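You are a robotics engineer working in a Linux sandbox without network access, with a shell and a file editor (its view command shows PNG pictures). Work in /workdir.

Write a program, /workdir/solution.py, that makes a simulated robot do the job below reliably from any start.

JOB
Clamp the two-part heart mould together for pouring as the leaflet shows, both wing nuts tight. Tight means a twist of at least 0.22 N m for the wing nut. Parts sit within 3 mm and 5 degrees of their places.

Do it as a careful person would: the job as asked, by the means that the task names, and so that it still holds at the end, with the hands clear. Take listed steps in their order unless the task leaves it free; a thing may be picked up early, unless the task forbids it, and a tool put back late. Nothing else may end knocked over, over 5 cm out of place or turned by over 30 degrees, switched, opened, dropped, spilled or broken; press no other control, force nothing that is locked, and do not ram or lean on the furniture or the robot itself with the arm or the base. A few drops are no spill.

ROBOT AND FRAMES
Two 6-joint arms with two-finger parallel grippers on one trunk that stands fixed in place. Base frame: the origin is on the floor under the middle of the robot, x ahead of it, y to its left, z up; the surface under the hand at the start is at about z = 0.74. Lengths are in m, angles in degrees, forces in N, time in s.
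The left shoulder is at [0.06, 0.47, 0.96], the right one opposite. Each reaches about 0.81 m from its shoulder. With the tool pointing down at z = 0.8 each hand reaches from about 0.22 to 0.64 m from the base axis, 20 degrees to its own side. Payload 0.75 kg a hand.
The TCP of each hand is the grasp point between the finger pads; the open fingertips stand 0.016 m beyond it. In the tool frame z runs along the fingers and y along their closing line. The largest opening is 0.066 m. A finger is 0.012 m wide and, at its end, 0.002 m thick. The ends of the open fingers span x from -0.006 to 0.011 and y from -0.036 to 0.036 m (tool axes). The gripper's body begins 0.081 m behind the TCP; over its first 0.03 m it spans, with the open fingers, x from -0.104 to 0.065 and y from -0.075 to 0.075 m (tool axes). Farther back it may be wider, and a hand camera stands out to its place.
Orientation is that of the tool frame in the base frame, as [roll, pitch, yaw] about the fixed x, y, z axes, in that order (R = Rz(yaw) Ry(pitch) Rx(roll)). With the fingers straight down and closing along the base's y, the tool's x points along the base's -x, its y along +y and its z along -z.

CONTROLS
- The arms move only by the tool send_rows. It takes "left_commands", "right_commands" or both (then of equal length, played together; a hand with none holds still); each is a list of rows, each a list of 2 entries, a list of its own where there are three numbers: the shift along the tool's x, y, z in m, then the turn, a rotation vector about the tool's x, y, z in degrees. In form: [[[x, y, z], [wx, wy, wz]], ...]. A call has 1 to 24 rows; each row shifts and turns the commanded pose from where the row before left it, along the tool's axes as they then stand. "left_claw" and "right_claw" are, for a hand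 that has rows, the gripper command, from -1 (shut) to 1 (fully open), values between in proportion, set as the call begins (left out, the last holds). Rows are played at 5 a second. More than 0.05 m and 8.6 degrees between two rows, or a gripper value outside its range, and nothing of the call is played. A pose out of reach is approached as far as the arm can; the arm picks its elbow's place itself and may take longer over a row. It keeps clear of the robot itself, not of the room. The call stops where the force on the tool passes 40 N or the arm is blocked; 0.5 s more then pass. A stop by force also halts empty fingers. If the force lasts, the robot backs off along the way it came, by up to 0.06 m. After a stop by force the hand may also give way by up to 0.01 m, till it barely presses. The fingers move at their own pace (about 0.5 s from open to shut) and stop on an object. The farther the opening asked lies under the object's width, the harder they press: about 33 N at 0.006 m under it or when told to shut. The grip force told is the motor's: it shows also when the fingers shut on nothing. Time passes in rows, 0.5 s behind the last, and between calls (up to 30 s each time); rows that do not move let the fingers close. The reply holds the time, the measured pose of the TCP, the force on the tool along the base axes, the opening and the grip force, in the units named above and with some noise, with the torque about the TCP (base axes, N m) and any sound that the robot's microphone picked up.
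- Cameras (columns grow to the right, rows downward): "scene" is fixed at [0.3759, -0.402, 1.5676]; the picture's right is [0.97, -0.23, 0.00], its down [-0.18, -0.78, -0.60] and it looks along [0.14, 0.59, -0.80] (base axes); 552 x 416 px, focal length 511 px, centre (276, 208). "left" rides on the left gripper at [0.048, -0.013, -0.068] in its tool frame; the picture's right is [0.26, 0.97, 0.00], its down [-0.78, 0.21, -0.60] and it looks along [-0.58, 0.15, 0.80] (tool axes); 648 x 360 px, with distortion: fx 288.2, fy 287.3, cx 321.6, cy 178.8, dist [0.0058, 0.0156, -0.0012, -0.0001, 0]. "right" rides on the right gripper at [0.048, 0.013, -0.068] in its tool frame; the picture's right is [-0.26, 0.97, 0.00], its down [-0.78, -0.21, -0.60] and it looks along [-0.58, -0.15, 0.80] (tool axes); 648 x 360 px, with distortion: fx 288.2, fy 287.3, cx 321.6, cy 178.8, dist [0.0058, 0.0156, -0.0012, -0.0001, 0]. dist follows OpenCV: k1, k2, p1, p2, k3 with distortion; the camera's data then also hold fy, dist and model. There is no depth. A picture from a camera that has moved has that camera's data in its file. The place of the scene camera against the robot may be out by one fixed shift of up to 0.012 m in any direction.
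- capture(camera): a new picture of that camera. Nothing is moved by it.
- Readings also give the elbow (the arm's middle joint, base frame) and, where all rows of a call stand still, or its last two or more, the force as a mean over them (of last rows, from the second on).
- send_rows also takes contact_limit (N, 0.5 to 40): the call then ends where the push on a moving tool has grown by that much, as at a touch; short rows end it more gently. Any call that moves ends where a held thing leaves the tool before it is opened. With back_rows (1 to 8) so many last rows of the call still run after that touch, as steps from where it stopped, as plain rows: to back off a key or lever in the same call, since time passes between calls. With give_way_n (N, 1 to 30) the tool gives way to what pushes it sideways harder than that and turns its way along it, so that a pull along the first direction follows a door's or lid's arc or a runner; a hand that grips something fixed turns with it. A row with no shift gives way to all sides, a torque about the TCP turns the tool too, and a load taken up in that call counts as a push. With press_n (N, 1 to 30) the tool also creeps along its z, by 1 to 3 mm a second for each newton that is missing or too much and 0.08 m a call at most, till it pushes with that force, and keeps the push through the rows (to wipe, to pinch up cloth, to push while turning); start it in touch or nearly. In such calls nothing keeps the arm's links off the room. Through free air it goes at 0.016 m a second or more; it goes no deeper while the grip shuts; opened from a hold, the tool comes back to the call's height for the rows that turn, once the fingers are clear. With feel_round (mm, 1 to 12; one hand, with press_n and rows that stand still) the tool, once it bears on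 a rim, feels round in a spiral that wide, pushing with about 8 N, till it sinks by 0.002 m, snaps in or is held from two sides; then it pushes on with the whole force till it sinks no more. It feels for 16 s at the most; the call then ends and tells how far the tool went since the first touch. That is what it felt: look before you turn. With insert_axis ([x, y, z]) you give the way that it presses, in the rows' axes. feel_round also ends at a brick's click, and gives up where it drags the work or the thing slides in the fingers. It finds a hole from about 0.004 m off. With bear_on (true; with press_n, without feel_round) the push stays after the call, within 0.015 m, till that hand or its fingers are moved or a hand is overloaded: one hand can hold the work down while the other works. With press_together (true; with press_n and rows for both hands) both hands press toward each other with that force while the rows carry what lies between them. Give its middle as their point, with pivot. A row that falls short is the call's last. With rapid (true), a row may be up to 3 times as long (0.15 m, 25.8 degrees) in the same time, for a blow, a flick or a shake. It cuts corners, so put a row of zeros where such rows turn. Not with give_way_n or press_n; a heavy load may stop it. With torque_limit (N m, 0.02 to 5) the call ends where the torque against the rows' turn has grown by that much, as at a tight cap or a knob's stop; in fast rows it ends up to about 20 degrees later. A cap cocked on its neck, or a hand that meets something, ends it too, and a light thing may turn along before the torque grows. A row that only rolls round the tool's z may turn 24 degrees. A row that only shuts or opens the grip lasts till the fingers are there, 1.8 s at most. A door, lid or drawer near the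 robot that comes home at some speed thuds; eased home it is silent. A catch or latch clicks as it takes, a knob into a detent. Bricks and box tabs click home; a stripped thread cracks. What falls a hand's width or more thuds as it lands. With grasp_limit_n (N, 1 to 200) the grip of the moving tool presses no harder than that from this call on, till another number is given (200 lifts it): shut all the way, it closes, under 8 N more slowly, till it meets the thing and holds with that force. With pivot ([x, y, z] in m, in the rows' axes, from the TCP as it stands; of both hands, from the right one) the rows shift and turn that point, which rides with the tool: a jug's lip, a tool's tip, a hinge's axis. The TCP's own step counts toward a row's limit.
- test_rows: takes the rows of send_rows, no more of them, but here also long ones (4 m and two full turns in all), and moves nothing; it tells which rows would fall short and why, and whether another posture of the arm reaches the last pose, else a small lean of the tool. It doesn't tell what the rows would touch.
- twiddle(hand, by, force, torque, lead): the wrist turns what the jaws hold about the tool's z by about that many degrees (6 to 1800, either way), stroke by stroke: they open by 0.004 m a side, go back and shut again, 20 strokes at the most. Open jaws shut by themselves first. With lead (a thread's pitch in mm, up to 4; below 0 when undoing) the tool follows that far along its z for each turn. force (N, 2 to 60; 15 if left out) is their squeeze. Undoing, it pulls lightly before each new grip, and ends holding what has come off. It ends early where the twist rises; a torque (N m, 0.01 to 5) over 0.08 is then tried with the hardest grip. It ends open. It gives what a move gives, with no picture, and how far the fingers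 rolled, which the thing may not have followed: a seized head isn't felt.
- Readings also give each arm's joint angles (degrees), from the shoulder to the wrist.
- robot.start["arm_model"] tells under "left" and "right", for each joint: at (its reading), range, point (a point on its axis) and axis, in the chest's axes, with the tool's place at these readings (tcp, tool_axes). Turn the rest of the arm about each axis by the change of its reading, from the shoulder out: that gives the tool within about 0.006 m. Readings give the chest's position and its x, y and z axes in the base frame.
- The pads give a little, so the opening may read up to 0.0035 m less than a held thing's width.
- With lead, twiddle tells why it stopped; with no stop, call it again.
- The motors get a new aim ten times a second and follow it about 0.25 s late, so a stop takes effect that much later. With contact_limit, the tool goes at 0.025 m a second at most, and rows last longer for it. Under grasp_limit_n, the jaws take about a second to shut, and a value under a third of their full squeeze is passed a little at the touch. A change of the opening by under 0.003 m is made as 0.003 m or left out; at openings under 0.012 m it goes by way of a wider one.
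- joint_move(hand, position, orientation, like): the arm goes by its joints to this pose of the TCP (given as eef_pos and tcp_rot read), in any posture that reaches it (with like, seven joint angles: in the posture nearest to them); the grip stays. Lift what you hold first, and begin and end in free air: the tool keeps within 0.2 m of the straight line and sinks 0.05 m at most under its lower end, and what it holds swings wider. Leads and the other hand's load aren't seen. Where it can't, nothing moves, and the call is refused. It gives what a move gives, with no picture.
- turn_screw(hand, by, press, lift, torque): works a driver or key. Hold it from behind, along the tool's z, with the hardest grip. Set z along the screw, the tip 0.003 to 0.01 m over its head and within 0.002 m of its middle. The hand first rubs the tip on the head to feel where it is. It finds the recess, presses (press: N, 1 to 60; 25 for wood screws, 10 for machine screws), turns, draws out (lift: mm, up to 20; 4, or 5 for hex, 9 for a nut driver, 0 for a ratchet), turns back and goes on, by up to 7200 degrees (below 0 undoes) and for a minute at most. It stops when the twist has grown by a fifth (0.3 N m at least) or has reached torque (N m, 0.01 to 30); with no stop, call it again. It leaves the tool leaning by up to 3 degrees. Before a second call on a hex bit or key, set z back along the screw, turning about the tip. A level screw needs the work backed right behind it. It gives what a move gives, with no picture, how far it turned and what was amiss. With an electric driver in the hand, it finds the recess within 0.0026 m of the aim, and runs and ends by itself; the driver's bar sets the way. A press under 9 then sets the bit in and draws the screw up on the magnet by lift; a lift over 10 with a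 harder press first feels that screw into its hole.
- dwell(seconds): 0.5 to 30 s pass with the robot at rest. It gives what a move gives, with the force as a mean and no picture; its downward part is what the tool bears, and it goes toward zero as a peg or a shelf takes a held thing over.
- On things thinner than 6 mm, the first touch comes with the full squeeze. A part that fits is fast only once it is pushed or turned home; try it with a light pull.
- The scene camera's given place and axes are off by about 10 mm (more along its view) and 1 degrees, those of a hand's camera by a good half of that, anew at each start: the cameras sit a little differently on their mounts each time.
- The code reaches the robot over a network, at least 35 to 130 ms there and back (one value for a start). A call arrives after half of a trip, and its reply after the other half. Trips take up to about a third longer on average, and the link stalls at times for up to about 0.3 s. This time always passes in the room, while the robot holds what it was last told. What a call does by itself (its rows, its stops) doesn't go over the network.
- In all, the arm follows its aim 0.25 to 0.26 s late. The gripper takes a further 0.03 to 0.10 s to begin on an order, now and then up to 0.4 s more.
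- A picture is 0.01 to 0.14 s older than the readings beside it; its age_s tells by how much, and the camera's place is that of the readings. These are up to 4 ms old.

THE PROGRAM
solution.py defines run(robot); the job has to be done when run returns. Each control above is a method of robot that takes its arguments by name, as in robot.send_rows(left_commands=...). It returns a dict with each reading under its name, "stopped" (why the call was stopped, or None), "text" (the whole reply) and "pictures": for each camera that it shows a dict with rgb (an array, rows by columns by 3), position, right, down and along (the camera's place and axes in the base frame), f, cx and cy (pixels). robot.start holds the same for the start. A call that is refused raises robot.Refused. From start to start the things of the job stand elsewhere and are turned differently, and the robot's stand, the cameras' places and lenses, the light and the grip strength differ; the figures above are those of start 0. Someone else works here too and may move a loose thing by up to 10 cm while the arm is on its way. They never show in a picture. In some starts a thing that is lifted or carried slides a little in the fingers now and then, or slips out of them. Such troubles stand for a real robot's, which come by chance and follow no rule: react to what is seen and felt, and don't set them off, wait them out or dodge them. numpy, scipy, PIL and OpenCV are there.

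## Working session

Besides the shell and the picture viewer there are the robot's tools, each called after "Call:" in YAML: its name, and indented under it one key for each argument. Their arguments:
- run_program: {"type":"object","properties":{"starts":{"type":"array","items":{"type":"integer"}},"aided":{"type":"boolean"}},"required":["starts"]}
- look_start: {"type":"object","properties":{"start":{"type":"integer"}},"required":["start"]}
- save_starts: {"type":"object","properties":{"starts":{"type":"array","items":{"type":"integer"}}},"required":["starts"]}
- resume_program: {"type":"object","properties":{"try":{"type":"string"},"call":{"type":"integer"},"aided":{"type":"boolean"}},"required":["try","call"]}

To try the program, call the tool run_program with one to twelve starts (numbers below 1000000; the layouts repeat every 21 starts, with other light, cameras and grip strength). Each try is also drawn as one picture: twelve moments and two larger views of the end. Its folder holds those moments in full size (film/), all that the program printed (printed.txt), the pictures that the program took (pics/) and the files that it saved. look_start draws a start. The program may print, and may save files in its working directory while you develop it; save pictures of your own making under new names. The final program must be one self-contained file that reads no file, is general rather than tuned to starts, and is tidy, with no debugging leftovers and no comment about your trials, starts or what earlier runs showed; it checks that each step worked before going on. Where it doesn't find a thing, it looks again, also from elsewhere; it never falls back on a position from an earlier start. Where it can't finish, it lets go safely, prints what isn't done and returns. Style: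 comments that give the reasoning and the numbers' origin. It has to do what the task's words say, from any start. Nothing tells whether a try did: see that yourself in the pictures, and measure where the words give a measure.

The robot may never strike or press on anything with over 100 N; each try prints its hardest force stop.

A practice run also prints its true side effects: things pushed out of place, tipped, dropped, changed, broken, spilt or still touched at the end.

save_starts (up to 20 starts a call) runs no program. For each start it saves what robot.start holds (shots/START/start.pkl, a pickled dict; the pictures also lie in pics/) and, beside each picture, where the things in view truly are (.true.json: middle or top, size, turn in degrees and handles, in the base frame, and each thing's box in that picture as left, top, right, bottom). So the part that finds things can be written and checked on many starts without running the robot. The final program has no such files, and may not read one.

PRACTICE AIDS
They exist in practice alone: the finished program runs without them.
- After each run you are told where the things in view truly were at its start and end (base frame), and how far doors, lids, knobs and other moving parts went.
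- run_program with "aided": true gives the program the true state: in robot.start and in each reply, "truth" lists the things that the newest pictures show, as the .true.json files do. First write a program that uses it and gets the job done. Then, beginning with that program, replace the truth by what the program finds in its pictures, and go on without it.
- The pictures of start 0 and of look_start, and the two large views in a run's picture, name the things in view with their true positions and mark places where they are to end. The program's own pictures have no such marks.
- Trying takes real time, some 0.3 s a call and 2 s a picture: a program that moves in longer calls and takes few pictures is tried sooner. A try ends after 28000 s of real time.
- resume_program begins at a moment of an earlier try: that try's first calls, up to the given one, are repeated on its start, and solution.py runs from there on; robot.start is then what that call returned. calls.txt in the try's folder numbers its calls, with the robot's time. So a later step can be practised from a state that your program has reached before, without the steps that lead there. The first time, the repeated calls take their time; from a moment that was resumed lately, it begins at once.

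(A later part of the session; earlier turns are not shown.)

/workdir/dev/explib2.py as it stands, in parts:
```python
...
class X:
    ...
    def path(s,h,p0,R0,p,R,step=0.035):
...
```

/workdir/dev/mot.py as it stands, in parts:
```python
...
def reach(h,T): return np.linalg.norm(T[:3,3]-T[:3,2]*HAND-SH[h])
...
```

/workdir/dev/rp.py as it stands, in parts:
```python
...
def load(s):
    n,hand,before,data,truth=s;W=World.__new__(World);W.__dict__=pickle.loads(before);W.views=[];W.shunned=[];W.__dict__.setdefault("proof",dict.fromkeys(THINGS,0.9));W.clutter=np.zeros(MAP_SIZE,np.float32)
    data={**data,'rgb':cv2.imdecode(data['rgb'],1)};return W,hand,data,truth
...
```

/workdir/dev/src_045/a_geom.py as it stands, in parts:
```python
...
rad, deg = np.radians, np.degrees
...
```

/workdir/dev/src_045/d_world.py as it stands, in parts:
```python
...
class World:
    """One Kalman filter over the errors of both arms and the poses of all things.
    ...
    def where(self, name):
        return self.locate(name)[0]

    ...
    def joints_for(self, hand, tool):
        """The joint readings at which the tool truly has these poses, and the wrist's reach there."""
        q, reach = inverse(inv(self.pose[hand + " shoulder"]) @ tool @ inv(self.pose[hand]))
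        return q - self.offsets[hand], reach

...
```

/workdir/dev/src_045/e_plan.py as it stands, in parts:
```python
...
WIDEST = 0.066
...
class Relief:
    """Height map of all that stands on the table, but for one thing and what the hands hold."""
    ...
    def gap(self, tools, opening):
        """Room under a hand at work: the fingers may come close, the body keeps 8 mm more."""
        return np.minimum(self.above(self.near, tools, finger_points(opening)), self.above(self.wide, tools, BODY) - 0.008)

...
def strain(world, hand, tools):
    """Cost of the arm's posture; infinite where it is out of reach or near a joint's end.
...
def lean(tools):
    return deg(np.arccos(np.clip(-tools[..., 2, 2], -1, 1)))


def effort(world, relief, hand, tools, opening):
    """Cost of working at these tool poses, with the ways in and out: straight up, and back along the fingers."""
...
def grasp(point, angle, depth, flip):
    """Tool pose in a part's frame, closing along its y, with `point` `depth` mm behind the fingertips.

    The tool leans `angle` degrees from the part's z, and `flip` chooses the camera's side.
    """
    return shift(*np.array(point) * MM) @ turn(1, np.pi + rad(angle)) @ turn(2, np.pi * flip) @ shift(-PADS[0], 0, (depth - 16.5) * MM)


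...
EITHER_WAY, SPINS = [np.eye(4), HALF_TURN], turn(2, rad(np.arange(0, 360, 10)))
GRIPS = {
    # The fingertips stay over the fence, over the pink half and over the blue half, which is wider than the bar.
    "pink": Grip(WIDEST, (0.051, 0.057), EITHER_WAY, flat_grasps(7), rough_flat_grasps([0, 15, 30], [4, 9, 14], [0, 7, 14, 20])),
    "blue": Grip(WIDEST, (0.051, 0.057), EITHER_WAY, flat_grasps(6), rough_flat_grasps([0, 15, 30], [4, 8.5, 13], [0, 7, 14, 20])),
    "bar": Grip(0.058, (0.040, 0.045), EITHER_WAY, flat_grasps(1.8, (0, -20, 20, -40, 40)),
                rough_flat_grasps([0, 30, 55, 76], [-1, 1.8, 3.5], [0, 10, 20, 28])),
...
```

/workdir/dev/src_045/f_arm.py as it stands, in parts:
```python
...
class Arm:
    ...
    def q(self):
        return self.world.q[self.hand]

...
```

```bash
cd /workdir/dev; cat > t24.py <<'EOF'
from t19 import *
W=World.__new__(World);W.__dict__=pickle.load(open('/tmp/w157.pkl','rb'))
T=W.where('funnel');rel=Relief(W,'funnel')
for name,G in dict(reg=GRIPS['funnel'].grasps,shallow=np.array([grasp((0,0,48),a,3,f) for a in range(0,91,5) for f in (0,1)]),
   off=np.array([grasp((x,0,48),a,3,f) for a in range(0,91,5) for f in (0,1) for x in (-6,6)])).items():
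    tools=(T@SPINS[:,None]@G).reshape(-1,4,4);tools=tools[lean(tools)<62]
    s=strain(W,'right',tools);g=rel.gap(tools,WIDEST);q,reach=W.joints_for('right',tools);e=effort(W,rel,'right',tools,WIDEST)
    ok=np.flatnonzero(g>-0.0002);print(name,e.min())
    for k in ok[np.argsort(q[ok,1])][:10]: print('  ',lean(tools[k]).round(),reach[k].round(3),deg(q[k]).round(),s[k].round(1),e[k].round(1),(g[k]*1e3).round(1))
EOF
OMP_NUM_THREADS=1 python t24.py; python - <<'EOF'
import pickle
print(pickle.load(open('/workdir/shots/21/start.pkl','rb'))['arm_model']['right']['range'])
EOF
```

```text
reg inf
   48.0 0.585 [ 30.  69.  42. -48.  37. 106.] inf inf -0.2
   34.0 0.595 [  25.   70.   34.   -9.   42. -111.] inf inf -0.1
   34.0 0.597 [24. 71. 32. -8. 43. 68.] inf inf -0.1
   47.0 0.595 [ 31.  72.  34. -43.  44.  91.] inf inf 4.4
   42.0 0.598 [ 30.  73.  31. -34.  46.  83.] inf inf 4.2
   51.0 0.593 [ 32.  73.  35. -52.  45.  99.] inf inf 4.4
   31.0 0.601 [  23.   73.   27.   -1.   48. -118.] inf inf 0.0
   38.0 0.6 [  29.   74.   27.  -26.   48. -104.] inf inf 2.8
   38.0 0.602 [ 28.  75.  25. -25.  50.  74.] inf inf 4.2
   31.0 0.603 [23. 75. 22. -0. 51. 61.] inf inf 0.0
shallow 4.459045196361256
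   42.0 0.57 [ 26.  62.  52. -20.  25. -91.] 1.9 4.6 1.0
   42.0 0.57 [ 25.  62.  51. -19.  26.  87.] 1.9 4.7 1.0
   45.0 0.568 [ 27.  63.  52. -33.  26. 102.] 1.9 4.9 0.8
   40.0 0.573 [  24.   63.   50.   -6.   27. -105.] 2.0 4.5 1.3
   45.0 0.568 [ 28.  63.  52. -34.  26. -77.] 1.9 4.9 0.8
   40.0 0.574 [24. 63. 49. -5. 28. 74.] 2.1 4.6 1.3
   47.0 0.568 [ 29.  63.  52. -46.  28. 114.] 1.9 5.3 0.6
   38.0 0.577 [  22.   64.   47.    5.   31. -116.] 2.3 4.7 1.5
   38.0 0.58 [22. 64. 46.  6. 32. 63.] 2.6 4.9 1.5
   37.0 0.584 [  21.   65.   43.   14.   36. -125.] 3.1 5.5 1.8
off 4.275581552504528
   47.0 0.554 [ 24.  59.  60. -23.  15. 100.] 2.3 inf 1.2
   46.0 0.555 [  23.   59.   59.   -1.   15. -103.] 2.1 inf 1.5
   47.0 0.553 [ 25.  59.  60. -25.  15. -78.] 2.3 inf 1.2
   46.0 0.556 [22. 60. 59.  1. 15. 75.] 2.1 inf 1.5
   49.0 0.553 [ 26.  60.  60. -45.  17. 121.] 2.2 6.0 1.0
   45.0 0.558 [  21.   60.   58.   18.   18. -122.] 1.8 5.0 1.8
   45.0 0.56 [20. 60. 57. 19. 19. 56.] 1.9 5.0 1.8
   44.0 0.564 [  19.   61.   55.   30.   23. -135.] 1.7 4.6 2.0
   44.0 0.566 [19. 62. 54. 30. 24. 45.] 1.8 4.7 2.0
   42.0 0.568 [ 25.  62.  53. -20.  25. -92.] 1.7 4.4 5.2
[[-175.0, 175.0], [-104.0, 70.0], [0.0, 0.0], [2.0, 178.0], [-175.0, 175.0], [-105.0, 126.0], [-175.0, 175.0]]
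```

```bash
cd /workdir/dev; cat > t25.py <<'EOF'
# chance moves: a thing that jumps while no hand is near
import pickle,glob,numpy as np,os
np.set_printoptions(precision=3,suppress=True,linewidth=200)
for d in sorted(sum((glob.glob(f'/workdir/runs/{r}_start*') for r in ('034','035','036','037','039','040','041','042','043','044','045')),[])):
    if not os.path.exists(d+'/log.pkl'): continue
    L=pickle.load(open(d+'/log.pkl','rb'));prev=None
    for n,nm,k,r in L:
        if 'truth' not in r or nm=='capture':
            if nm=='capture': prev=None if 'truth' not in r else (r['truth'],prev[1] if prev else None)
            continue
        hands=np.array([r[h+'_eef_pos'] for h in ('left','right')])
        if prev and prev[1] is not None and len(prev[0])==len(r['truth']):
            for a,b in zip(prev[0],r['truth']):
                if a['name']==b['name']:
                    dd=np.array(b['centre'])-a['centre']
                    if np.linalg.norm(dd[:2])>0.012 and abs(dd[2])<0.015 and np.linalg.norm(prev[1]-a['centre'],axis=1).min()>0.06 and b['centre'][2]<0.78:
                        rr=lambda c:min(np.hypot(c[0]-0.06,c[1]-s*0.47) for s in (1,-1))
                        print(d[14:],n,a['name'],np.array(a['centre']),'->',np.array(b['centre']),round(np.linalg.norm(dd[:2]),3),'reach',round(rr(a['centre']),3),round(rr(b['centre']),3),a['tilt'],b['tilt'])
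        prev=(r['truth'],hands)
EOF
python t25.py
```

```text
034_start1 234 clamp bar [ 0.617 -0.018  0.756] -> [ 0.633 -0.015  0.756] 0.016 reach 0.717 0.732 0 0
034_start10 8 cottage roof slab [0.514 0.562 0.754] -> [0.514 0.483 0.754] 0.079 reach 0.463 0.454 0 0
034_start12 21 cottage roof slab [0.514 0.462 0.754] -> [0.514 0.383 0.754] 0.079 reach 0.454 0.462 0 0
034_start12 222 cottage roof slab [0.514 0.383 0.754] -> [0.514 0.462 0.754] 0.079 reach 0.462 0.454 0 0
034_start20 5 cottage roof slab [0.514 0.562 0.754] -> [0.514 0.483 0.754] 0.079 reach 0.463 0.454 0 0
034_start20 220 clamp bar [0.595 0.101 0.756] -> [0.61  0.1   0.759] 0.015 reach 0.65 0.663 0 3
034_start3 34 cottage roof slab [0.514 0.462 0.754] -> [0.514 0.383 0.754] 0.079 reach 0.454 0.462 0 0
034_start3 70 cottage roof slab [0.514 0.462 0.754] -> [0.514 0.383 0.754] 0.079 reach 0.454 0.462 0 0
034_start3 73 cottage roof slab [0.514 0.462 0.754] -> [0.514 0.383 0.754] 0.079 reach 0.454 0.462 0 0
034_start3 73 cottage roof slab [0.514 0.383 0.754] -> [0.514 0.462 0.754] 0.079 reach 0.462 0.454 0 0
034_start3 85 cottage roof slab [0.514 0.462 0.754] -> [0.514 0.383 0.754] 0.079 reach 0.454 0.462 0 0
034_start3 86 cottage roof slab [0.514 0.383 0.754] -> [0.514 0.462 0.754] 0.079 reach 0.462 0.454 0 0
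034_start3 136 cottage roof slab [0.514 0.462 0.754] -> [0.514 0.383 0.754] 0.079 reach 0.454 0.462 0 0
034_start3 141 cottage roof slab [0.514 0.462 0.754] -> [0.514 0.383 0.754] 0.079 reach 0.454 0.462 0 0
034_start3 144 cottage roof slab [0.514 0.383 0.754] -> [0.514 0.462 0.754] 0.079 reach 0.462 0.454 0 0
034_start3 159 cottage roof slab [0.514 0.383 0.754] -> [0.514 0.462 0.754] 0.079 reach 0.462 0.454 0 0
034_start3 180 cottage roof slab [0.514 0.462 0.754] -> [0.514 0.383 0.754] 0.079 reach 0.454 0.462 0 0
034_start3 236 cottage roof slab [0.514 0.462 0.754] -> [0.514 0.383 0.754] 0.079 reach 0.454 0.462 0 0
034_start3 313 cottage roof slab [0.514 0.462 0.754] -> [0.514 0.383 0.754] 0.079 reach 0.454 0.462 0 0
034_start3 385 cottage roof slab [0.514 0.462 0.754] -> [0.514 0.383 0.754] 0.079 reach 0.454 0.462 0 0
034_start3 386 cottage roof slab [0.514 0.383 0.754] -> [0.514 0.462 0.754] 0.079 reach 0.462 0.454 0 0
034_start3 518 cottage roof slab [0.514 0.462 0.754] -> [0.514 0.383 0.754] 0.079 reach 0.454 0.462 0 0
034_start3 545 cottage roof slab [0.514 0.383 0.754] -> [0.514 0.462 0.754] 0.079 reach 0.462 0.454 0 0
034_start3 545 cottage roof slab [0.514 0.462 0.754] -> [0.514 0.383 0.754] 0.079 reach 0.454 0.462 0 0
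034_start3 771 cottage roof slab [0.514 0.383 0.754] -> [0.514 0.462 0.754] 0.079 reach 0.462 0.454 0 0
034_start3 795 cottage roof slab [0.514 0.462 0.754] -> [0.514 0.383 0.754] 0.079 reach 0.454 0.462 0 0
034_start6 2 cottage roof slab [0.514 0.483 0.754] -> [0.514 0.562 0.754] 0.079 reach 0.454 0.463 0 0
034_start8 2 cottage roof slab [0.514 0.483 0.754] -> [0.514 0.563 0.754] 0.08 reach 0.454 0.463 0 0
034_start8 127 cottage roof slab [0.514 0.483 0.754] -> [0.514 0.563 0.754] 0.08 reach 0.454 0.463 0 0
034_start8 207 clamp bar [0.601 0.069 0.756] -> [0.63  0.064 0.757] 0.029 reach 0.673 0.7 0 1
034_start8 207 clamp bar rest [0.601 0.069 0.746] -> [0.631 0.058 0.746] 0.032 reach 0.673 0.704 0 0
034_start8 280 cottage roof slab [0.514 0.563 0.754] -> [0.514 0.483 0.754] 0.08 reach 0.463 0.454 0 0
034_start8 607 cottage roof slab [0.514 0.483 0.754] -> [0.514 0.563 0.754] 0.08 reach 0.454 0.463 0 0
034_start9 5 cottage roof slab [0.514 0.612 0.754] -> [0.514 0.533 0.754] 0.079 reach 0.476 0.458 0 0
034_start9 12 cottage roof slab [0.514 0.612 0.754] -> [0.514 0.533 0.754] 0.079 reach 0.476 0.458 0 0
034_start9 94 cottage roof slab [0.514 0.612 0.754] -> [0.514 0.533 0.754] 0.079 reach 0.476 0.458 0 0
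034_start9 402 cottage roof slab [0.514 0.612 0.754] -> [0.514 0.533 0.754] 0.079 reach 0.476 0.458 0 0
034_start9 421 cottage roof slab [0.514 0.533 0.754] -> [0.514 0.612 0.754] 0.079 reach 0.458 0.476 0 0
035_start0 158 cottage roof slab [0.514 0.583 0.754] -> [0.514 0.662 0.754] 0.079 reach 0.468 0.493 0 0
035_start0 265 clamp bar [0.589 0.068 0.756] -> [0.606 0.064 0.759] 0.017 reach 0.664 0.68 0 3
035_start0 326 clamp bar [0.357 0.287 0.744] -> [0.341 0.284 0.744] 0.016 reach 0.349 0.337 0 0
035_start0 359 clamp bar [0.277 0.274 0.779] -> [0.296 0.288 0.778] 0.024 reach 0.292 0.298 0 1
035_start11 8 cottage roof slab [0.514 0.462 0.754] -> [0.514 0.383 0.754] 0.079 reach 0.454 0.462 0 0
035_start13 233 cottage roof slab [0.514 0.433 0.754] -> [0.514 0.512 0.754] 0.079 reach 0.456 0.456 0 0
035_start13 348 clamp bar [ 0.634 -0.07   0.756] -> [ 0.652 -0.071  0.758] 0.018 reach 0.7 0.714 0 3
035_start14 753 cottage roof slab [0.514 0.433 0.754] -> [0.514 0.512 0.754] 0.079 reach 0.456 0.456 0 0
035_start14 789 cottage roof slab [0.514 0.433 0.754] -> [0.514 0.512 0.754] 0.079 reach 0.456 0.456 0 0
035_start14 825 cottage roof slab [0.514 0.433 0.754] -> [0.514 0.512 0.754] 0.079 reach 0.456 0.456 0 0
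035_start15 8 cottage roof slab [0.514 0.462 0.754] -> [0.514 0.383 0.754] 0.079 reach 0.454 0.462 0 0
035_start15 241 clamp bar [ 0.604 -0.076  0.756] -> [ 0.616 -0.073  0.759] 0.012 reach 0.672 0.683 0 3
035_start16 112 cottage roof slab [0.514 0.433 0.754] -> [0.514 0.512 0.754] 0.079 reach 0.456 0.456 0 0
035_start16 154 cottage roof slab [0.514 0.512 0.754] -> [0.514 0.433 0.754] 0.079 reach 0.456 0.456 0 0
035_start16 266 clamp bar [0.624 0.011 0.756] -> [0.638 0.01  0.756] 0.014 reach 0.727 0.739 0 0
035_start16 339 cottage roof slab [0.514 0.512 0.754] -> [0.514 0.433 0.754] 0.079 reach 0.456 0.456 0 0
035_start16 358 cottage roof slab [0.514 0.433 0.754] -> [0.514 0.512 0.754] 0.079 reach 0.456 0.456 0 0
035_start16 408 cottage roof slab [0.514 0.433 0.754] -> [0.514 0.512 0.754] 0.079 reach 0.456 0.456 0 0
035_start16 413 cottage roof slab [0.514 0.512 0.754] -> [0.514 0.433 0.754] 0.079 reach 0.456 0.456 0 0
035_start17 328 clamp bar [ 0.635 -0.059  0.756] -> [ 0.661 -0.053  0.757] 0.027 reach 0.707 0.731 0 1
035_start19 34 cottage roof slab [0.514 0.462 0.754] -> [0.514 0.383 0.754] 0.079 reach 0.454 0.462 0 0
035_start19 273 clamp bar [ 0.626 -0.009  0.756] -> [ 0.639 -0.008  0.756] 0.013 reach 0.73 0.741 0 0
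035_start4 154 cottage roof slab [0.514 0.462 0.754] -> [0.514 0.383 0.754] 0.079 reach 0.454 0.462 0 0
035_start4 217 blue mould half [0.336 0.005 0.749] -> [0.32  0.033 0.749] 0.032 reach 0.541 0.508 0 0
035_start4 282 clamp bar [ 0.622 -0.165  0.756] -> [ 0.636 -0.16   0.758] 0.015 reach 0.639 0.654 0 2
035_start4 288 cottage roof slab [0.514 0.462 0.754] -> [0.514 0.383 0.754] 0.079 reach 0.454 0.462 0 0
035_start4 301 cottage roof slab [0.514 0.383 0.754] -> [0.514 0.462 0.754] 0.079 reach 0.462 0.454 0 0
035_start4 304 cottage roof slab [0.514 0.462 0.754] -> [0.514 0.383 0.754] 0.079 reach 0.454 0.462 0 0
035_start4 402 cottage roof slab [0.514 0.462 0.754] -> [0.514 0.383 0.754] 0.079 reach 0.454 0.462 0 0
035_start4 403 cottage roof slab [0.514 0.383 0.754] -> [0.514 0.462 0.754] 0.079 reach 0.462 0.454 0 0
035_start4 423 cottage roof slab [0.514 0.462 0.754] -> [0.514 0.383 0.754] 0.079 reach 0.454 0.462 0 0
035_start4 426 cottage roof slab [0.514 0.383 0.754] -> [0.514 0.462 0.754] 0.079 reach 0.462 0.454 0 0
035_start4 495 cottage roof slab [0.514 0.462 0.754] -> [0.514 0.383 0.754] 0.079 reach 0.454 0.462 0 0
035_start4 559 cottage roof slab [0.514 0.462 0.754] -> [0.514 0.383 0.754] 0.079 reach 0.454 0.462 0 0
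035_start4 562 cottage roof slab [0.514 0.383 0.754] -> [0.514 0.462 0.754] 0.079 reach 0.462 0.454 0 0
035_start4 677 cottage roof slab [0.514 0.462 0.754] -> [0.514 0.383 0.754] 0.079 reach 0.454 0.462 0 0
035_start7 121 cottage roof slab [0.514 0.463 0.754] -> [0.514 0.383 0.754] 0.08 reach 0.454 0.462 0 0
035_start7 146 cottage roof slab [0.514 0.383 0.754] -> [0.514 0.463 0.754] 0.08 reach 0.462 0.454 0 0
035_start7 186 cottage roof slab [0.514 0.463 0.754] -> [0.514 0.383 0.754] 0.08 reach 0.454 0.462 0 0
035_start7 541 cottage roof slab [0.514 0.383 0.754] -> [0.514 0.463 0.754] 0.08 reach 0.462 0.454 0 0
035_start7 573 cottage roof slab [0.514 0.463 0.754] -> [0.514 0.383 0.754] 0.08 reach 0.454 0.462 0 0
035_start7 672 cottage roof slab [0.514 0.463 0.754] -> [0.514 0.383 0.754] 0.08 reach 0.454 0.462 0 0
035_start7 711 cottage roof slab [0.514 0.383 0.754] -> [0.514 0.463 0.754] 0.08 reach 0.462 0.454 0 0
035_start7 728 cottage roof slab [0.514 0.463 0.754] -> [0.514 0.383 0.754] 0.08 reach 0.454 0.462 0 0
035_start9 5 cottage roof slab [0.514 0.612 0.754] -> [0.514 0.533 0.754] 0.079 reach 0.476 0.458 0 0
035_start9 12 cottage roof slab [0.514 0.612 0.754] -> [0.514 0.533 0.754] 0.079 reach 0.476 0.458 0 0
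035_start9 97 cottage roof slab [0.514 0.612 0.754] -> [0.514 0.533 0.754] 0.079 reach 0.476 0.458 0 0
035_start9 345 cottage roof slab [0.514 0.533 0.754] -> [0.514 0.612 0.754] 0.079 reach 0.458 0.476 0 0
035_start9 589 cottage roof slab [0.514 0.612 0.754] -> [0.514 0.533 0.754] 0.079 reach 0.476 0.458 0 0
036_start105 276 clamp bar [0.589 0.068 0.756] -> [0.602 0.064 0.756] 0.014 reach 0.664 0.677 0 1
036_start106 216 clamp bar [ 0.617 -0.018  0.756] -> [ 0.633 -0.013  0.756] 0.017 reach 0.717 0.733 0 0
036_start106 460 cottage roof slab [0.514 0.433 0.754] -> [0.514 0.512 0.754] 0.079 reach 0.456 0.456 0 0
036_start106 461 cottage roof slab [0.514 0.512 0.754] -> [0.514 0.433 0.754] 0.079 reach 0.456 0.456 0 0
036_start106 483 cottage roof slab [0.514 0.433 0.754] -> [0.514 0.512 0.754] 0.079 reach 0.456 0.456 0 0
036_start106 531 cottage roof slab [0.514 0.433 0.754] -> [0.514 0.512 0.754] 0.079 reach 0.456 0.456 0 0
036_start106 546 cottage roof slab [0.514 0.433 0.754] -> [0.514 0.512 0.754] 0.079 reach 0.456 0.456 0 0
036_start106 578 cottage roof slab [0.514 0.433 0.754] -> [0.514 0.512 0.754] 0.079 reach 0.456 0.456 0 0
036_start106 633 cottage roof slab [0.514 0.433 0.754] -> [0.514 0.512 0.754] 0.079 reach 0.456 0.456 0 0
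036_start106 672 cottage roof slab [0.514 0.433 0.754] -> [0.514 0.512 0.754] 0.079 reach 0.456 0.456 0 0
036_start106 720 cottage roof slab [0.514 0.433 0.754] -> [0.514 0.512 0.754] 0.079 reach 0.456 0.456 0 0
036_start106 727 cottage roof slab [0.514 0.433 0.754] -> [0.514 0.512 0.754] 0.079 reach 0.456 0.456 0 0
036_start108 34 cottage roof slab [0.514 0.462 0.754] -> [0.514 0.383 0.754] 0.079 reach 0.454 0.462 0 0
036_start108 86 cottage roof slab [0.514 0.462 0.754] -> [0.514 0.383 0.754] 0.079 reach 0.454 0.462 0 0
036_start108 87 cottage roof slab [0.514 0.383 0.754] -> [0.514 0.462 0.754] 0.079 reach 0.462 0.454 0 0
036_start108 119 cottage roof slab [0.514 0.462 0.754] -> [0.514 0.383 0.754] 0.079 reach 0.454 0.462 0 0
036_start108 122 cottage roof slab [0.514 0.383 0.754] -> [0.514 0.462 0.754] 0.079 reach 0.462 0.454 0 0
036_start108 125 cottage roof slab [0.514 0.462 0.754] -> [0.514 0.383 0.754] 0.079 reach 0.454 0.462 0 0
036_start108 128 cottage roof slab [0.514 0.383 0.754] -> [0.514 0.462 0.754] 0.079 reach 0.462 0.454 0 0
036_start108 208 cottage roof slab [0.514 0.462 0.754] -> [0.514 0.383 0.754] 0.079 reach 0.454 0.462 0 0
036_start108 211 cottage roof slab [0.514 0.383 0.754] -> [0.514 0.462 0.754] 0.079 reach 0.462 0.454 0 0
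036_start108 214 cottage roof slab [0.514 0.462 0.754] -> [0.514 0.383 0.754] 0.079 reach 0.454 0.462 0 0
036_start108 217 cottage roof slab [0.514 0.383 0.754] -> [0.514 0.462 0.754] 0.079 reach 0.462 0.454 0 0
036_start108 253 cottage roof slab [0.514 0.462 0.754] -> [0.514 0.383 0.754] 0.079 reach 0.454 0.462 0 0
036_start108 279 cottage roof slab [0.514 0.383 0.754] -> [0.514 0.462 0.754] 0.079 reach 0.462 0.454 0 0
036_start108 300 cottage roof slab [0.514 0.462 0.754] -> [0.514 0.383 0.754] 0.079 reach 0.454 0.462 0 0
036_start108 344 cottage roof slab [0.514 0.462 0.754] -> [0.514 0.383 0.754] 0.079 reach 0.454 0.462 0 0
036_start108 463 cottage roof slab [0.514 0.462 0.754] -> [0.514 0.383 0.754] 0.079 reach 0.454 0.462 0 0
036_start108 533 cottage roof slab [0.514 0.462 0.754] -> [0.514 0.383 0.754] 0.079 reach 0.454 0.462 0 0
036_start108 534 cottage roof slab [0.514 0.383 0.754] -> [0.514 0.462 0.754] 0.079 reach 0.462 0.454 0 0
036_start108 654 cottage roof slab [0.514 0.462 0.754] -> [0.514 0.383 0.754] 0.079 reach 0.454 0.462 0 0
036_start108 682 cottage roof slab [0.514 0.383 0.754] -> [0.514 0.462 0.754] 0.079 reach 0.462 0.454 0 0
036_start108 682 cottage roof slab [0.514 0.462 0.754] -> [0.514 0.383 0.754] 0.079 reach 0.454 0.462 0 0
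036_start108 827 cottage roof slab [0.514 0.383 0.754] -> [0.514 0.462 0.754] 0.079 reach 0.462 0.454 0 0
036_start108 827 cottage roof slab [0.514 0.462 0.754] -> [0.514 0.383 0.754] 0.079 reach 0.454 0.462 0 0
036_start110 87 cottage roof slab [0.514 0.483 0.754] -> [0.514 0.563 0.754] 0.08 reach 0.454 0.463 0 0
036_start110 112 cottage roof slab [0.514 0.563 0.754] -> [0.514 0.483 0.754] 0.08 reach 0.463 0.454 0 0
036_start110 243 clamp bar [0.594 0.045 0.756] -> [0.607 0.041 0.757] 0.014 reach 0.682 0.695 0 1
036_start110 319 cottage roof slab [0.514 0.563 0.754] -> [0.514 0.483 0.754] 0.08 reach 0.463 0.454 0 0
036_start110 387 cottage roof slab [0.514 0.483 0.754] -> [0.514 0.563 0.754] 0.08 reach 0.454 0.463 0 0
036_start110 514 cottage roof slab [0.514 0.563 0.754] -> [0.514 0.483 0.754] 0.08 reach 0.463 0.454 0 0
036_start113 2 cottage roof slab [0.514 0.483 0.754] -> [0.514 0.562 0.754] 0.079 reach 0.454 0.463 0 0
036_start113 193 clamp bar [0.601 0.068 0.756] -> [0.614 0.067 0.757] 0.013 reach 0.674 0.685 0 2
036_start114 5 cottage roof slab [0.514 0.612 0.754] -> [0.514 0.533 0.754] 0.079 reach 0.476 0.458 0 0
036_start114 12 cottage roof slab [0.514 0.612 0.754] -> [0.514 0.533 0.754] 0.079 reach 0.476 0.458 0 0
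036_start115 8 cottage roof slab [0.514 0.562 0.754] -> [0.514 0.483 0.754] 0.079 reach 0.463 0.454 0 0
036_start117 21 cottage roof slab [0.514 0.463 0.754] -> [0.514 0.383 0.754] 0.08 reach 0.454 0.462 0 0
036_start117 115 cottage roof slab [0.514 0.463 0.754] -> [0.514 0.383 0.754] 0.08 reach 0.454 0.462 0 0
036_start117 229 clamp bar [ 0.623 -0.04   0.756] -> [ 0.636 -0.037  0.756] 0.013 reach 0.708 0.721 0 1
036_start117 685 cottage roof slab [0.514 0.463 0.754] -> [0.514 0.383 0.754] 0.08 reach 0.454 0.462 0 0
036_start117 727 cottage roof slab [0.514 0.463 0.754] -> [0.514 0.383 0.754] 0.08 reach 0.454 0.462 0 0
036_start117 727 cottage roof slab [0.514 0.383 0.754] -> [0.514 0.463 0.754] 0.08 reach 0.462 0.454 0 0
036_start117 743 cottage roof slab [0.514 0.463 0.754] -> [0.514 0.383 0.754] 0.08 reach 0.454 0.462 0 0
036_start117 749 cottage roof slab [0.514 0.463 0.754] -> [0.514 0.383 0.754] 0.08 reach 0.454 0.462 0 0
036_start117 759 cottage roof slab [0.514 0.383 0.754] -> [0.514 0.463 0.754] 0.08 reach 0.462 0.454 0 0
036_start119 21 cottage roof slab [0.514 0.433 0.754] -> [0.514 0.512 0.754] 0.079 reach 0.456 0.456 0 0
036_start125 2 cottage roof slab [0.514 0.483 0.754] -> [0.514 0.562 0.754] 0.079 reach 0.454 0.463 0 0
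036_start125 5 cottage roof slab [0.514 0.562 0.754] -> [0.514 0.483 0.754] 0.079 reach 0.463 0.454 0 0
< truncated lines 146-369 >
...f [0.288 0.008 0.75 ] -> [0.301 0.036 0.75 ] 0.031 reach 0.515 0.496 0 0
043_start88 297 clamp bar [ 0.622 -0.165  0.756] -> [ 0.634 -0.163  0.756] 0.012 reach 0.639 0.651 0 1
043_start91 99 cottage roof slab [0.514 0.383 0.754] -> [0.514 0.463 0.754] 0.08 reach 0.462 0.454 0 0
043_start91 118 cottage roof slab [0.514 0.463 0.754] -> [0.514 0.383 0.754] 0.08 reach 0.454 0.462 0 0
043_start91 186 cottage roof slab [0.514 0.463 0.754] -> [0.514 0.383 0.754] 0.08 reach 0.454 0.462 0 0
043_start91 189 cottage roof slab [0.514 0.383 0.754] -> [0.514 0.463 0.754] 0.08 reach 0.462 0.454 0 0
043_start91 499 cottage roof slab [0.514 0.463 0.754] -> [0.514 0.383 0.754] 0.08 reach 0.454 0.462 0 0
043_start91 597 cottage roof slab [0.514 0.463 0.754] -> [0.514 0.383 0.754] 0.08 reach 0.454 0.462 0 0
043_start91 603 cottage roof slab [0.514 0.383 0.754] -> [0.514 0.463 0.754] 0.08 reach 0.462 0.454 0 0
043_start91 685 cottage roof slab [0.514 0.463 0.754] -> [0.514 0.383 0.754] 0.08 reach 0.454 0.462 0 0
043_start91 747 cottage roof slab [0.514 0.463 0.754] -> [0.514 0.383 0.754] 0.08 reach 0.454 0.462 0 0
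043_start91 752 pouring funnel [ 0.43  -0.352  0.765] -> [ 0.497 -0.307  0.757] 0.081 reach 0.388 0.466 0 68
043_start91 753 pouring funnel [ 0.497 -0.307  0.757] -> [ 0.516 -0.294  0.756] 0.023 reach 0.466 0.489 68 65
043_start91 763 cottage roof slab [0.514 0.463 0.754] -> [0.514 0.383 0.754] 0.08 reach 0.454 0.462 0 0
043_start92 2 cottage roof slab [0.514 0.483 0.754] -> [0.514 0.562 0.754] 0.079 reach 0.454 0.463 0 0
043_start92 137 cottage roof slab [0.514 0.483 0.754] -> [0.514 0.562 0.754] 0.079 reach 0.454 0.463 0 0
043_start92 510 cottage roof slab [0.514 0.562 0.754] -> [0.514 0.483 0.754] 0.079 reach 0.463 0.454 0 0
043_start92 618 cottage roof slab [0.514 0.562 0.754] -> [0.514 0.483 0.754] 0.079 reach 0.463 0.454 0 0
043_start92 645 cottage roof slab [0.514 0.483 0.754] -> [0.514 0.562 0.754] 0.079 reach 0.454 0.463 0 0
043_start92 668 cottage roof slab [0.514 0.483 0.754] -> [0.514 0.562 0.754] 0.079 reach 0.454 0.463 0 0
043_start95 8 cottage roof slab [0.514 0.462 0.754] -> [0.514 0.383 0.754] 0.079 reach 0.454 0.462 0 0
043_start95 124 cottage roof slab [0.514 0.462 0.754] -> [0.514 0.383 0.754] 0.079 reach 0.454 0.462 0 0
043_start95 256 clamp bar [ 0.623 -0.09   0.756] -> [ 0.637 -0.088  0.757] 0.014 reach 0.679 0.692 0 2
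043_start95 392 cottage roof slab [0.514 0.462 0.754] -> [0.514 0.383 0.754] 0.079 reach 0.454 0.462 0 0
043_start95 465 cottage roof slab [0.514 0.462 0.754] -> [0.514 0.383 0.754] 0.079 reach 0.454 0.462 0 0
043_start95 482 cottage roof slab [0.514 0.462 0.754] -> [0.514 0.383 0.754] 0.079 reach 0.454 0.462 0 0
043_start95 676 cottage roof slab [0.514 0.462 0.754] -> [0.514 0.383 0.754] 0.079 reach 0.454 0.462 0 0
043_start95 698 cottage roof slab [0.514 0.383 0.754] -> [0.514 0.462 0.754] 0.079 reach 0.462 0.454 0 0
043_start97 407 clamp bar [ 0.628 -0.07   0.756] -> [ 0.65  -0.065  0.759] 0.023 reach 0.695 0.716 0 7
044_start101 325 clamp bar [ 0.638 -0.058  0.756] -> [ 0.675 -0.055  0.758] 0.037 reach 0.71 0.742 0 3
044_start104 2 cottage roof slab [0.514 0.483 0.754] -> [0.514 0.562 0.754] 0.079 reach 0.454 0.463 0 0
044_start104 5 cottage roof slab [0.514 0.562 0.754] -> [0.514 0.483 0.754] 0.079 reach 0.463 0.454 0 0
044_start104 208 clamp bar [0.595 0.101 0.756] -> [0.611 0.099 0.758] 0.016 reach 0.65 0.664 0 2
044_start181 24 pink mould half [0.45  0.191 0.75 ] -> [0.471 0.282 0.75 ] 0.093 reach 0.48 0.452 0 0
044_start181 68 cottage roof slab [0.514 0.433 0.754] -> [0.514 0.512 0.754] 0.079 reach 0.456 0.456 0 0
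044_start181 201 cottage roof slab [0.514 0.433 0.754] -> [0.514 0.512 0.754] 0.079 reach 0.456 0.456 0 0
044_start181 208 cottage roof slab [0.514 0.433 0.754] -> [0.514 0.512 0.754] 0.079 reach 0.456 0.456 0 0
044_start181 348 clamp bar [ 0.625 -0.07   0.756] -> [ 0.638 -0.066  0.759] 0.014 reach 0.692 0.705 0 3
044_start85 211 clamp bar [ 0.617 -0.018  0.756] -> [ 0.629 -0.015  0.757] 0.012 reach 0.717 0.729 0 1
044_start85 440 cottage roof slab [0.514 0.433 0.754] -> [0.514 0.512 0.754] 0.079 reach 0.456 0.456 0 0
044_start89 90 cottage roof slab [0.514 0.483 0.754] -> [0.514 0.563 0.754] 0.08 reach 0.454 0.463 0 0
044_start89 256 clamp bar [0.594 0.045 0.756] -> [0.606 0.043 0.758] 0.012 reach 0.682 0.693 0 2
044_start89 330 cottage roof slab [0.514 0.563 0.754] -> [0.514 0.483 0.754] 0.08 reach 0.463 0.454 0 0
044_start89 347 cottage roof slab [0.514 0.483 0.754] -> [0.514 0.563 0.754] 0.08 reach 0.454 0.463 0 0
044_start89 418 cottage roof slab [0.514 0.483 0.754] -> [0.514 0.563 0.754] 0.08 reach 0.454 0.463 0 0
044_start89 457 cottage roof slab [0.514 0.563 0.754] -> [0.514 0.483 0.754] 0.08 reach 0.463 0.454 0 0
044_start93 5 cottage roof slab [0.514 0.612 0.754] -> [0.514 0.533 0.754] 0.079 reach 0.476 0.458 0 0
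044_start93 12 cottage roof slab [0.514 0.612 0.754] -> [0.514 0.533 0.754] 0.079 reach 0.476 0.458 0 0
044_start94 8 cottage roof slab [0.514 0.562 0.754] -> [0.514 0.483 0.754] 0.079 reach 0.463 0.454 0 0
044_start96 21 cottage roof slab [0.514 0.462 0.754] -> [0.514 0.383 0.754] 0.079 reach 0.454 0.462 0 0
044_start96 33 cottage roof slab [0.514 0.462 0.754] -> [0.514 0.383 0.754] 0.079 reach 0.454 0.462 0 0
044_start96 130 cottage roof slab [0.514 0.383 0.754] -> [0.514 0.462 0.754] 0.079 reach 0.462 0.454 0 0
044_start96 143 cottage roof slab [0.514 0.383 0.754] -> [0.514 0.462 0.754] 0.079 reach 0.462 0.454 0 0
044_start96 150 cottage roof slab [0.514 0.462 0.754] -> [0.514 0.383 0.754] 0.079 reach 0.454 0.462 0 0
044_start96 160 cottage roof slab [0.514 0.462 0.754] -> [0.514 0.383 0.754] 0.079 reach 0.454 0.462 0 0
044_start96 413 clamp bar [ 0.623 -0.04   0.756] -> [ 0.635 -0.037  0.759] 0.012 reach 0.708 0.72 0 3
044_start96 419 cottage roof slab [0.514 0.462 0.754] -> [0.514 0.383 0.754] 0.079 reach 0.454 0.462 0 0
044_start96 508 cottage roof slab [0.514 0.383 0.754] -> [0.514 0.462 0.754] 0.079 reach 0.462 0.454 0 0
044_start96 552 cottage roof slab [0.514 0.383 0.754] -> [0.514 0.462 0.754] 0.079 reach 0.462 0.454 0 0
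044_start96 562 cottage roof slab [0.514 0.383 0.754] -> [0.514 0.462 0.754] 0.079 reach 0.462 0.454 0 0
044_start96 603 cottage roof slab [0.514 0.462 0.754] -> [0.514 0.383 0.754] 0.079 reach 0.454 0.462 0 0
044_start96 618 cottage roof slab [0.514 0.462 0.754] -> [0.514 0.383 0.754] 0.079 reach 0.454 0.462 0 0
044_start96 626 cottage roof slab [0.514 0.383 0.754] -> [0.514 0.462 0.754] 0.079 reach 0.462 0.454 0 0
044_start96 755 cottage roof slab [0.514 0.383 0.754] -> [0.514 0.462 0.754] 0.079 reach 0.462 0.454 0 0
044_start96 770 cottage roof slab [0.514 0.462 0.754] -> [0.514 0.383 0.754] 0.079 reach 0.454 0.462 0 0
044_start96 779 cottage roof slab [0.514 0.383 0.754] -> [0.514 0.462 0.754] 0.079 reach 0.462 0.454 0 0
044_start96 866 cottage roof slab [0.514 0.462 0.754] -> [0.514 0.383 0.754] 0.079 reach 0.454 0.462 0 0
044_start96 902 cottage roof slab [0.514 0.383 0.754] -> [0.514 0.462 0.754] 0.079 reach 0.462 0.454 0 0
044_start96 954 cottage roof slab [0.514 0.462 0.754] -> [0.514 0.383 0.754] 0.079 reach 0.454 0.462 0 0
044_start96 956 cottage roof slab [0.514 0.462 0.754] -> [0.514 0.383 0.754] 0.079 reach 0.454 0.462 0 0
044_start96 967 cottage roof slab [0.514 0.462 0.754] -> [0.514 0.383 0.754] 0.079 reach 0.454 0.462 0 0
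044_start96 975 cottage roof slab [0.514 0.383 0.754] -> [0.514 0.462 0.754] 0.079 reach 0.462 0.454 0 0
044_start96 1002 cottage roof slab [0.514 0.462 0.754] -> [0.514 0.383 0.754] 0.079 reach 0.454 0.462 0 0
044_start99 8 cottage roof slab [0.514 0.462 0.754] -> [0.514 0.383 0.754] 0.079 reach 0.454 0.462 0 0
044_start99 248 clamp bar [ 0.604 -0.076  0.756] -> [ 0.619 -0.072  0.757] 0.016 reach 0.672 0.686 0 1
044_start99 274 cottage roof slab [0.514 0.383 0.754] -> [0.514 0.462 0.754] 0.079 reach 0.462 0.454 0 0
044_start99 500 cottage roof slab [0.514 0.383 0.754] -> [0.514 0.462 0.754] 0.079 reach 0.462 0.454 0 0
044_start99 687 cottage roof slab [0.514 0.383 0.754] -> [0.514 0.462 0.754] 0.079 reach 0.462 0.454 0 0
045_start130 22 pink mould half [0.449 0.196 0.75 ] -> [0.427 0.132 0.75 ] 0.068 reach 0.476 0.499 0 0
045_start130 75 cottage roof slab [0.514 0.462 0.754] -> [0.514 0.383 0.754] 0.079 reach 0.454 0.462 0 0
045_start130 75 cottage roof slab [0.514 0.383 0.754] -> [0.514 0.462 0.754] 0.079 reach 0.462 0.454 0 0
045_start130 305 clamp bar [ 0.622 -0.165  0.756] -> [ 0.636 -0.16   0.758] 0.015 reach 0.639 0.654 0 2
045_start132 84 cottage roof slab [0.514 0.483 0.754] -> [0.514 0.563 0.754] 0.08 reach 0.454 0.463 0 0
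045_start132 127 cottage roof slab [0.514 0.483 0.754] -> [0.514 0.563 0.754] 0.08 reach 0.454 0.463 0 0
045_start132 628 cottage roof slab [0.514 0.563 0.754] -> [0.514 0.483 0.754] 0.08 reach 0.463 0.454 0 0
045_start132 643 cottage roof slab [0.514 0.483 0.754] -> [0.514 0.563 0.754] 0.08 reach 0.454 0.463 0 0
045_start137 8 cottage roof slab [0.514 0.463 0.754] -> [0.514 0.383 0.754] 0.08 reach 0.454 0.462 0 0
045_start143 365 clamp bar [ 0.634 -0.058  0.756] -> [ 0.665 -0.053  0.757] 0.031 reach 0.707 0.735 0 1
045_start143 365 clamp bar rest [ 0.635 -0.058  0.746] -> [ 0.642 -0.047  0.746] 0.013 reach 0.707 0.719 0 0
045_start143 607 cottage roof slab [0.564 0.512 0.754] -> [0.564 0.433 0.754] 0.079 reach 0.506 0.505 0 0
045_start148 204 clamp bar [ 0.617 -0.018  0.756] -> [ 0.632 -0.015  0.756] 0.015 reach 0.717 0.731 0 1
045_start152 212 clamp bar [0.594 0.045 0.756] -> [0.627 0.039 0.756] 0.034 reach 0.682 0.712 0 0
045_start152 288 wing nut [ 0.635 -0.105  0.748] -> [ 0.629 -0.171  0.748] 0.066 reach 0.681 0.643 90 91
045_start152 289 wing nut [ 0.629 -0.171  0.748] -> [ 0.626 -0.189  0.747] 0.018 reach 0.643 0.632 91 118
045_start157 8 cottage roof slab [0.514 0.562 0.754] -> [0.514 0.483 0.754] 0.079 reach 0.463 0.454 0 0
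045_start157 632 cottage roof slab [0.514 0.562 0.754] -> [0.514 0.483 0.754] 0.079 reach 0.463 0.454 0 0
045_start159 21 cottage roof slab [0.514 0.462 0.754] -> [0.514 0.383 0.754] 0.079 reach 0.454 0.462 0 0
045_start159 125 cottage roof slab [0.514 0.383 0.754] -> [0.514 0.462 0.754] 0.079 reach 0.462 0.454 0 0
045_start159 214 clamp bar [ 0.623 -0.04   0.756] -> [ 0.636 -0.039  0.759] 0.013 reach 0.708 0.719 0 2
045_start159 221 cottage roof slab [0.514 0.383 0.754] -> [0.514 0.462 0.754] 0.079 reach 0.462 0.454 0 0
045_start159 247 cottage roof slab [0.514 0.462 0.754] -> [0.514 0.383 0.754] 0.079 reach 0.454 0.462 0 0
045_start159 331 cottage roof slab [0.514 0.383 0.754] -> [0.514 0.462 0.754] 0.079 reach 0.462 0.454 0 0
045_start159 339 cottage roof slab [0.514 0.383 0.754] -> [0.514 0.462 0.754] 0.079 reach 0.462 0.454 0 0
045_start159 356 cottage roof slab [0.514 0.462 0.754] -> [0.514 0.383 0.754] 0.079 reach 0.454 0.462 0 0
045_start159 359 cottage roof slab [0.514 0.383 0.754] -> [0.514 0.462 0.754] 0.079 reach 0.462 0.454 0 0
045_start159 385 cottage roof slab [0.514 0.462 0.754] -> [0.514 0.383 0.754] 0.079 reach 0.454 0.462 0 0
045_start159 495 cottage roof slab [0.514 0.383 0.754] -> [0.514 0.462 0.754] 0.079 reach 0.462 0.454 0 0
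045_start159 583 cottage roof slab [0.514 0.462 0.754] -> [0.514 0.383 0.754] 0.079 reach 0.454 0.462 0 0
045_start159 591 cottage roof slab [0.514 0.383 0.754] -> [0.514 0.462 0.754] 0.079 reach 0.462 0.454 0 0
045_start159 594 cottage roof slab [0.514 0.462 0.754] -> [0.514 0.383 0.754] 0.079 reach 0.454 0.462 0 0
045_start159 601 cottage roof slab [0.514 0.462 0.754] -> [0.514 0.383 0.754] 0.079 reach 0.454 0.462 0 0
045_start159 637 cottage roof slab [0.514 0.383 0.754] -> [0.514 0.462 0.754] 0.079 reach 0.462 0.454 0 0
045_start159 679 cottage roof slab [0.514 0.462 0.754] -> [0.514 0.383 0.754] 0.079 reach 0.454 0.462 0 0
045_start159 682 cottage roof slab [0.514 0.383 0.754] -> [0.514 0.462 0.754] 0.079 reach 0.462 0.454 0 0
045_start159 688 cottage roof slab [0.514 0.383 0.754] -> [0.514 0.462 0.754] 0.079 reach 0.462 0.454 0 0
045_start159 828 cottage roof slab [0.514 0.462 0.754] -> [0.514 0.383 0.754] 0.079 reach 0.454 0.462 0 0
045_start159 849 cottage roof slab [0.514 0.383 0.754] -> [0.514 0.462 0.754] 0.079 reach 0.462 0.454 0 0
045_start159 852 cottage roof slab [0.514 0.383 0.754] -> [0.514 0.462 0.754] 0.079 reach 0.462 0.454 0 0
045_start159 879 cottage roof slab [0.514 0.462 0.754] -> [0.514 0.383 0.754] 0.079 reach 0.454 0.462 0 0
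045_start170 284 cottage roof slab [0.514 0.562 0.754] -> [0.514 0.483 0.754] 0.079 reach 0.463 0.454 0 0
045_start170 301 cottage roof slab [0.514 0.483 0.754] -> [0.514 0.562 0.754] 0.079 reach 0.454 0.463 0 0
045_start170 594 cottage roof slab [0.514 0.483 0.754] -> [0.514 0.562 0.754] 0.079 reach 0.454 0.463 0 0
045_start170 595 cottage roof slab [0.514 0.562 0.754] -> [0.514 0.483 0.754] 0.079 reach 0.463 0.454 0 0
045_start171 21 cottage roof slab [0.514 0.383 0.754] -> [0.514 0.462 0.754] 0.079 reach 0.462 0.454 0 0
045_start171 34 cottage roof slab [0.514 0.383 0.754] -> [0.514 0.462 0.754] 0.079 reach 0.462 0.454 0 0
045_start171 71 cottage roof slab [0.514 0.383 0.754] -> [0.514 0.462 0.754] 0.079 reach 0.462 0.454 0 0
045_start171 87 cottage roof slab [0.514 0.462 0.754] -> [0.514 0.383 0.754] 0.079 reach 0.454 0.462 0 0
045_start171 109 cottage roof slab [0.514 0.383 0.754] -> [0.514 0.462 0.754] 0.079 reach 0.462 0.454 0 0
045_start171 132 cottage roof slab [0.514 0.462 0.754] -> [0.514 0.383 0.754] 0.079 reach 0.454 0.462 0 0
045_start171 152 cottage roof slab [0.514 0.383 0.754] -> [0.514 0.462 0.754] 0.079 reach 0.462 0.454 0 0
045_start171 229 cottage roof slab [0.514 0.462 0.754] -> [0.514 0.383 0.754] 0.079 reach 0.454 0.462 0 0
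045_start171 236 cottage roof slab [0.514 0.383 0.754] -> [0.514 0.462 0.754] 0.079 reach 0.462 0.454 0 0
045_start171 276 cottage roof slab [0.514 0.462 0.754] -> [0.514 0.383 0.754] 0.079 reach 0.454 0.462 0 0
045_start171 280 cottage roof slab [0.514 0.383 0.754] -> [0.514 0.462 0.754] 0.079 reach 0.462 0.454 0 0
045_start171 327 cottage roof slab [0.514 0.383 0.754] -> [0.514 0.462 0.754] 0.079 reach 0.462 0.454 0 0
045_start171 342 cottage roof slab [0.514 0.462 0.754] -> [0.514 0.383 0.754] 0.079 reach 0.454 0.462 0 0
045_start171 421 cottage roof slab [0.514 0.383 0.754] -> [0.514 0.462 0.754] 0.079 reach 0.462 0.454 0 0
045_start171 832 cottage roof slab [0.514 0.383 0.754] -> [0.514 0.462 0.754] 0.079 reach 0.462 0.454 0 0
045_start171 848 cottage roof slab [0.514 0.462 0.754] -> [0.514 0.383 0.754] 0.079 reach 0.454 0.462 0 0
045_start171 876 cottage roof slab [0.514 0.383 0.754] -> [0.514 0.462 0.754] 0.079 reach 0.462 0.454 0 0
045_start189 305 clamp bar [0.589 0.068 0.756] -> [0.602 0.062 0.758] 0.014 reach 0.664 0.678 0 2
045_start196 192 cottage roof slab [0.514 0.462 0.754] -> [0.514 0.383 0.754] 0.079 reach 0.454 0.462 0 0
045_start196 598 cottage roof slab [0.514 0.383 0.754] -> [0.514 0.462 0.754] 0.079 reach 0.462 0.454 0 0
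```

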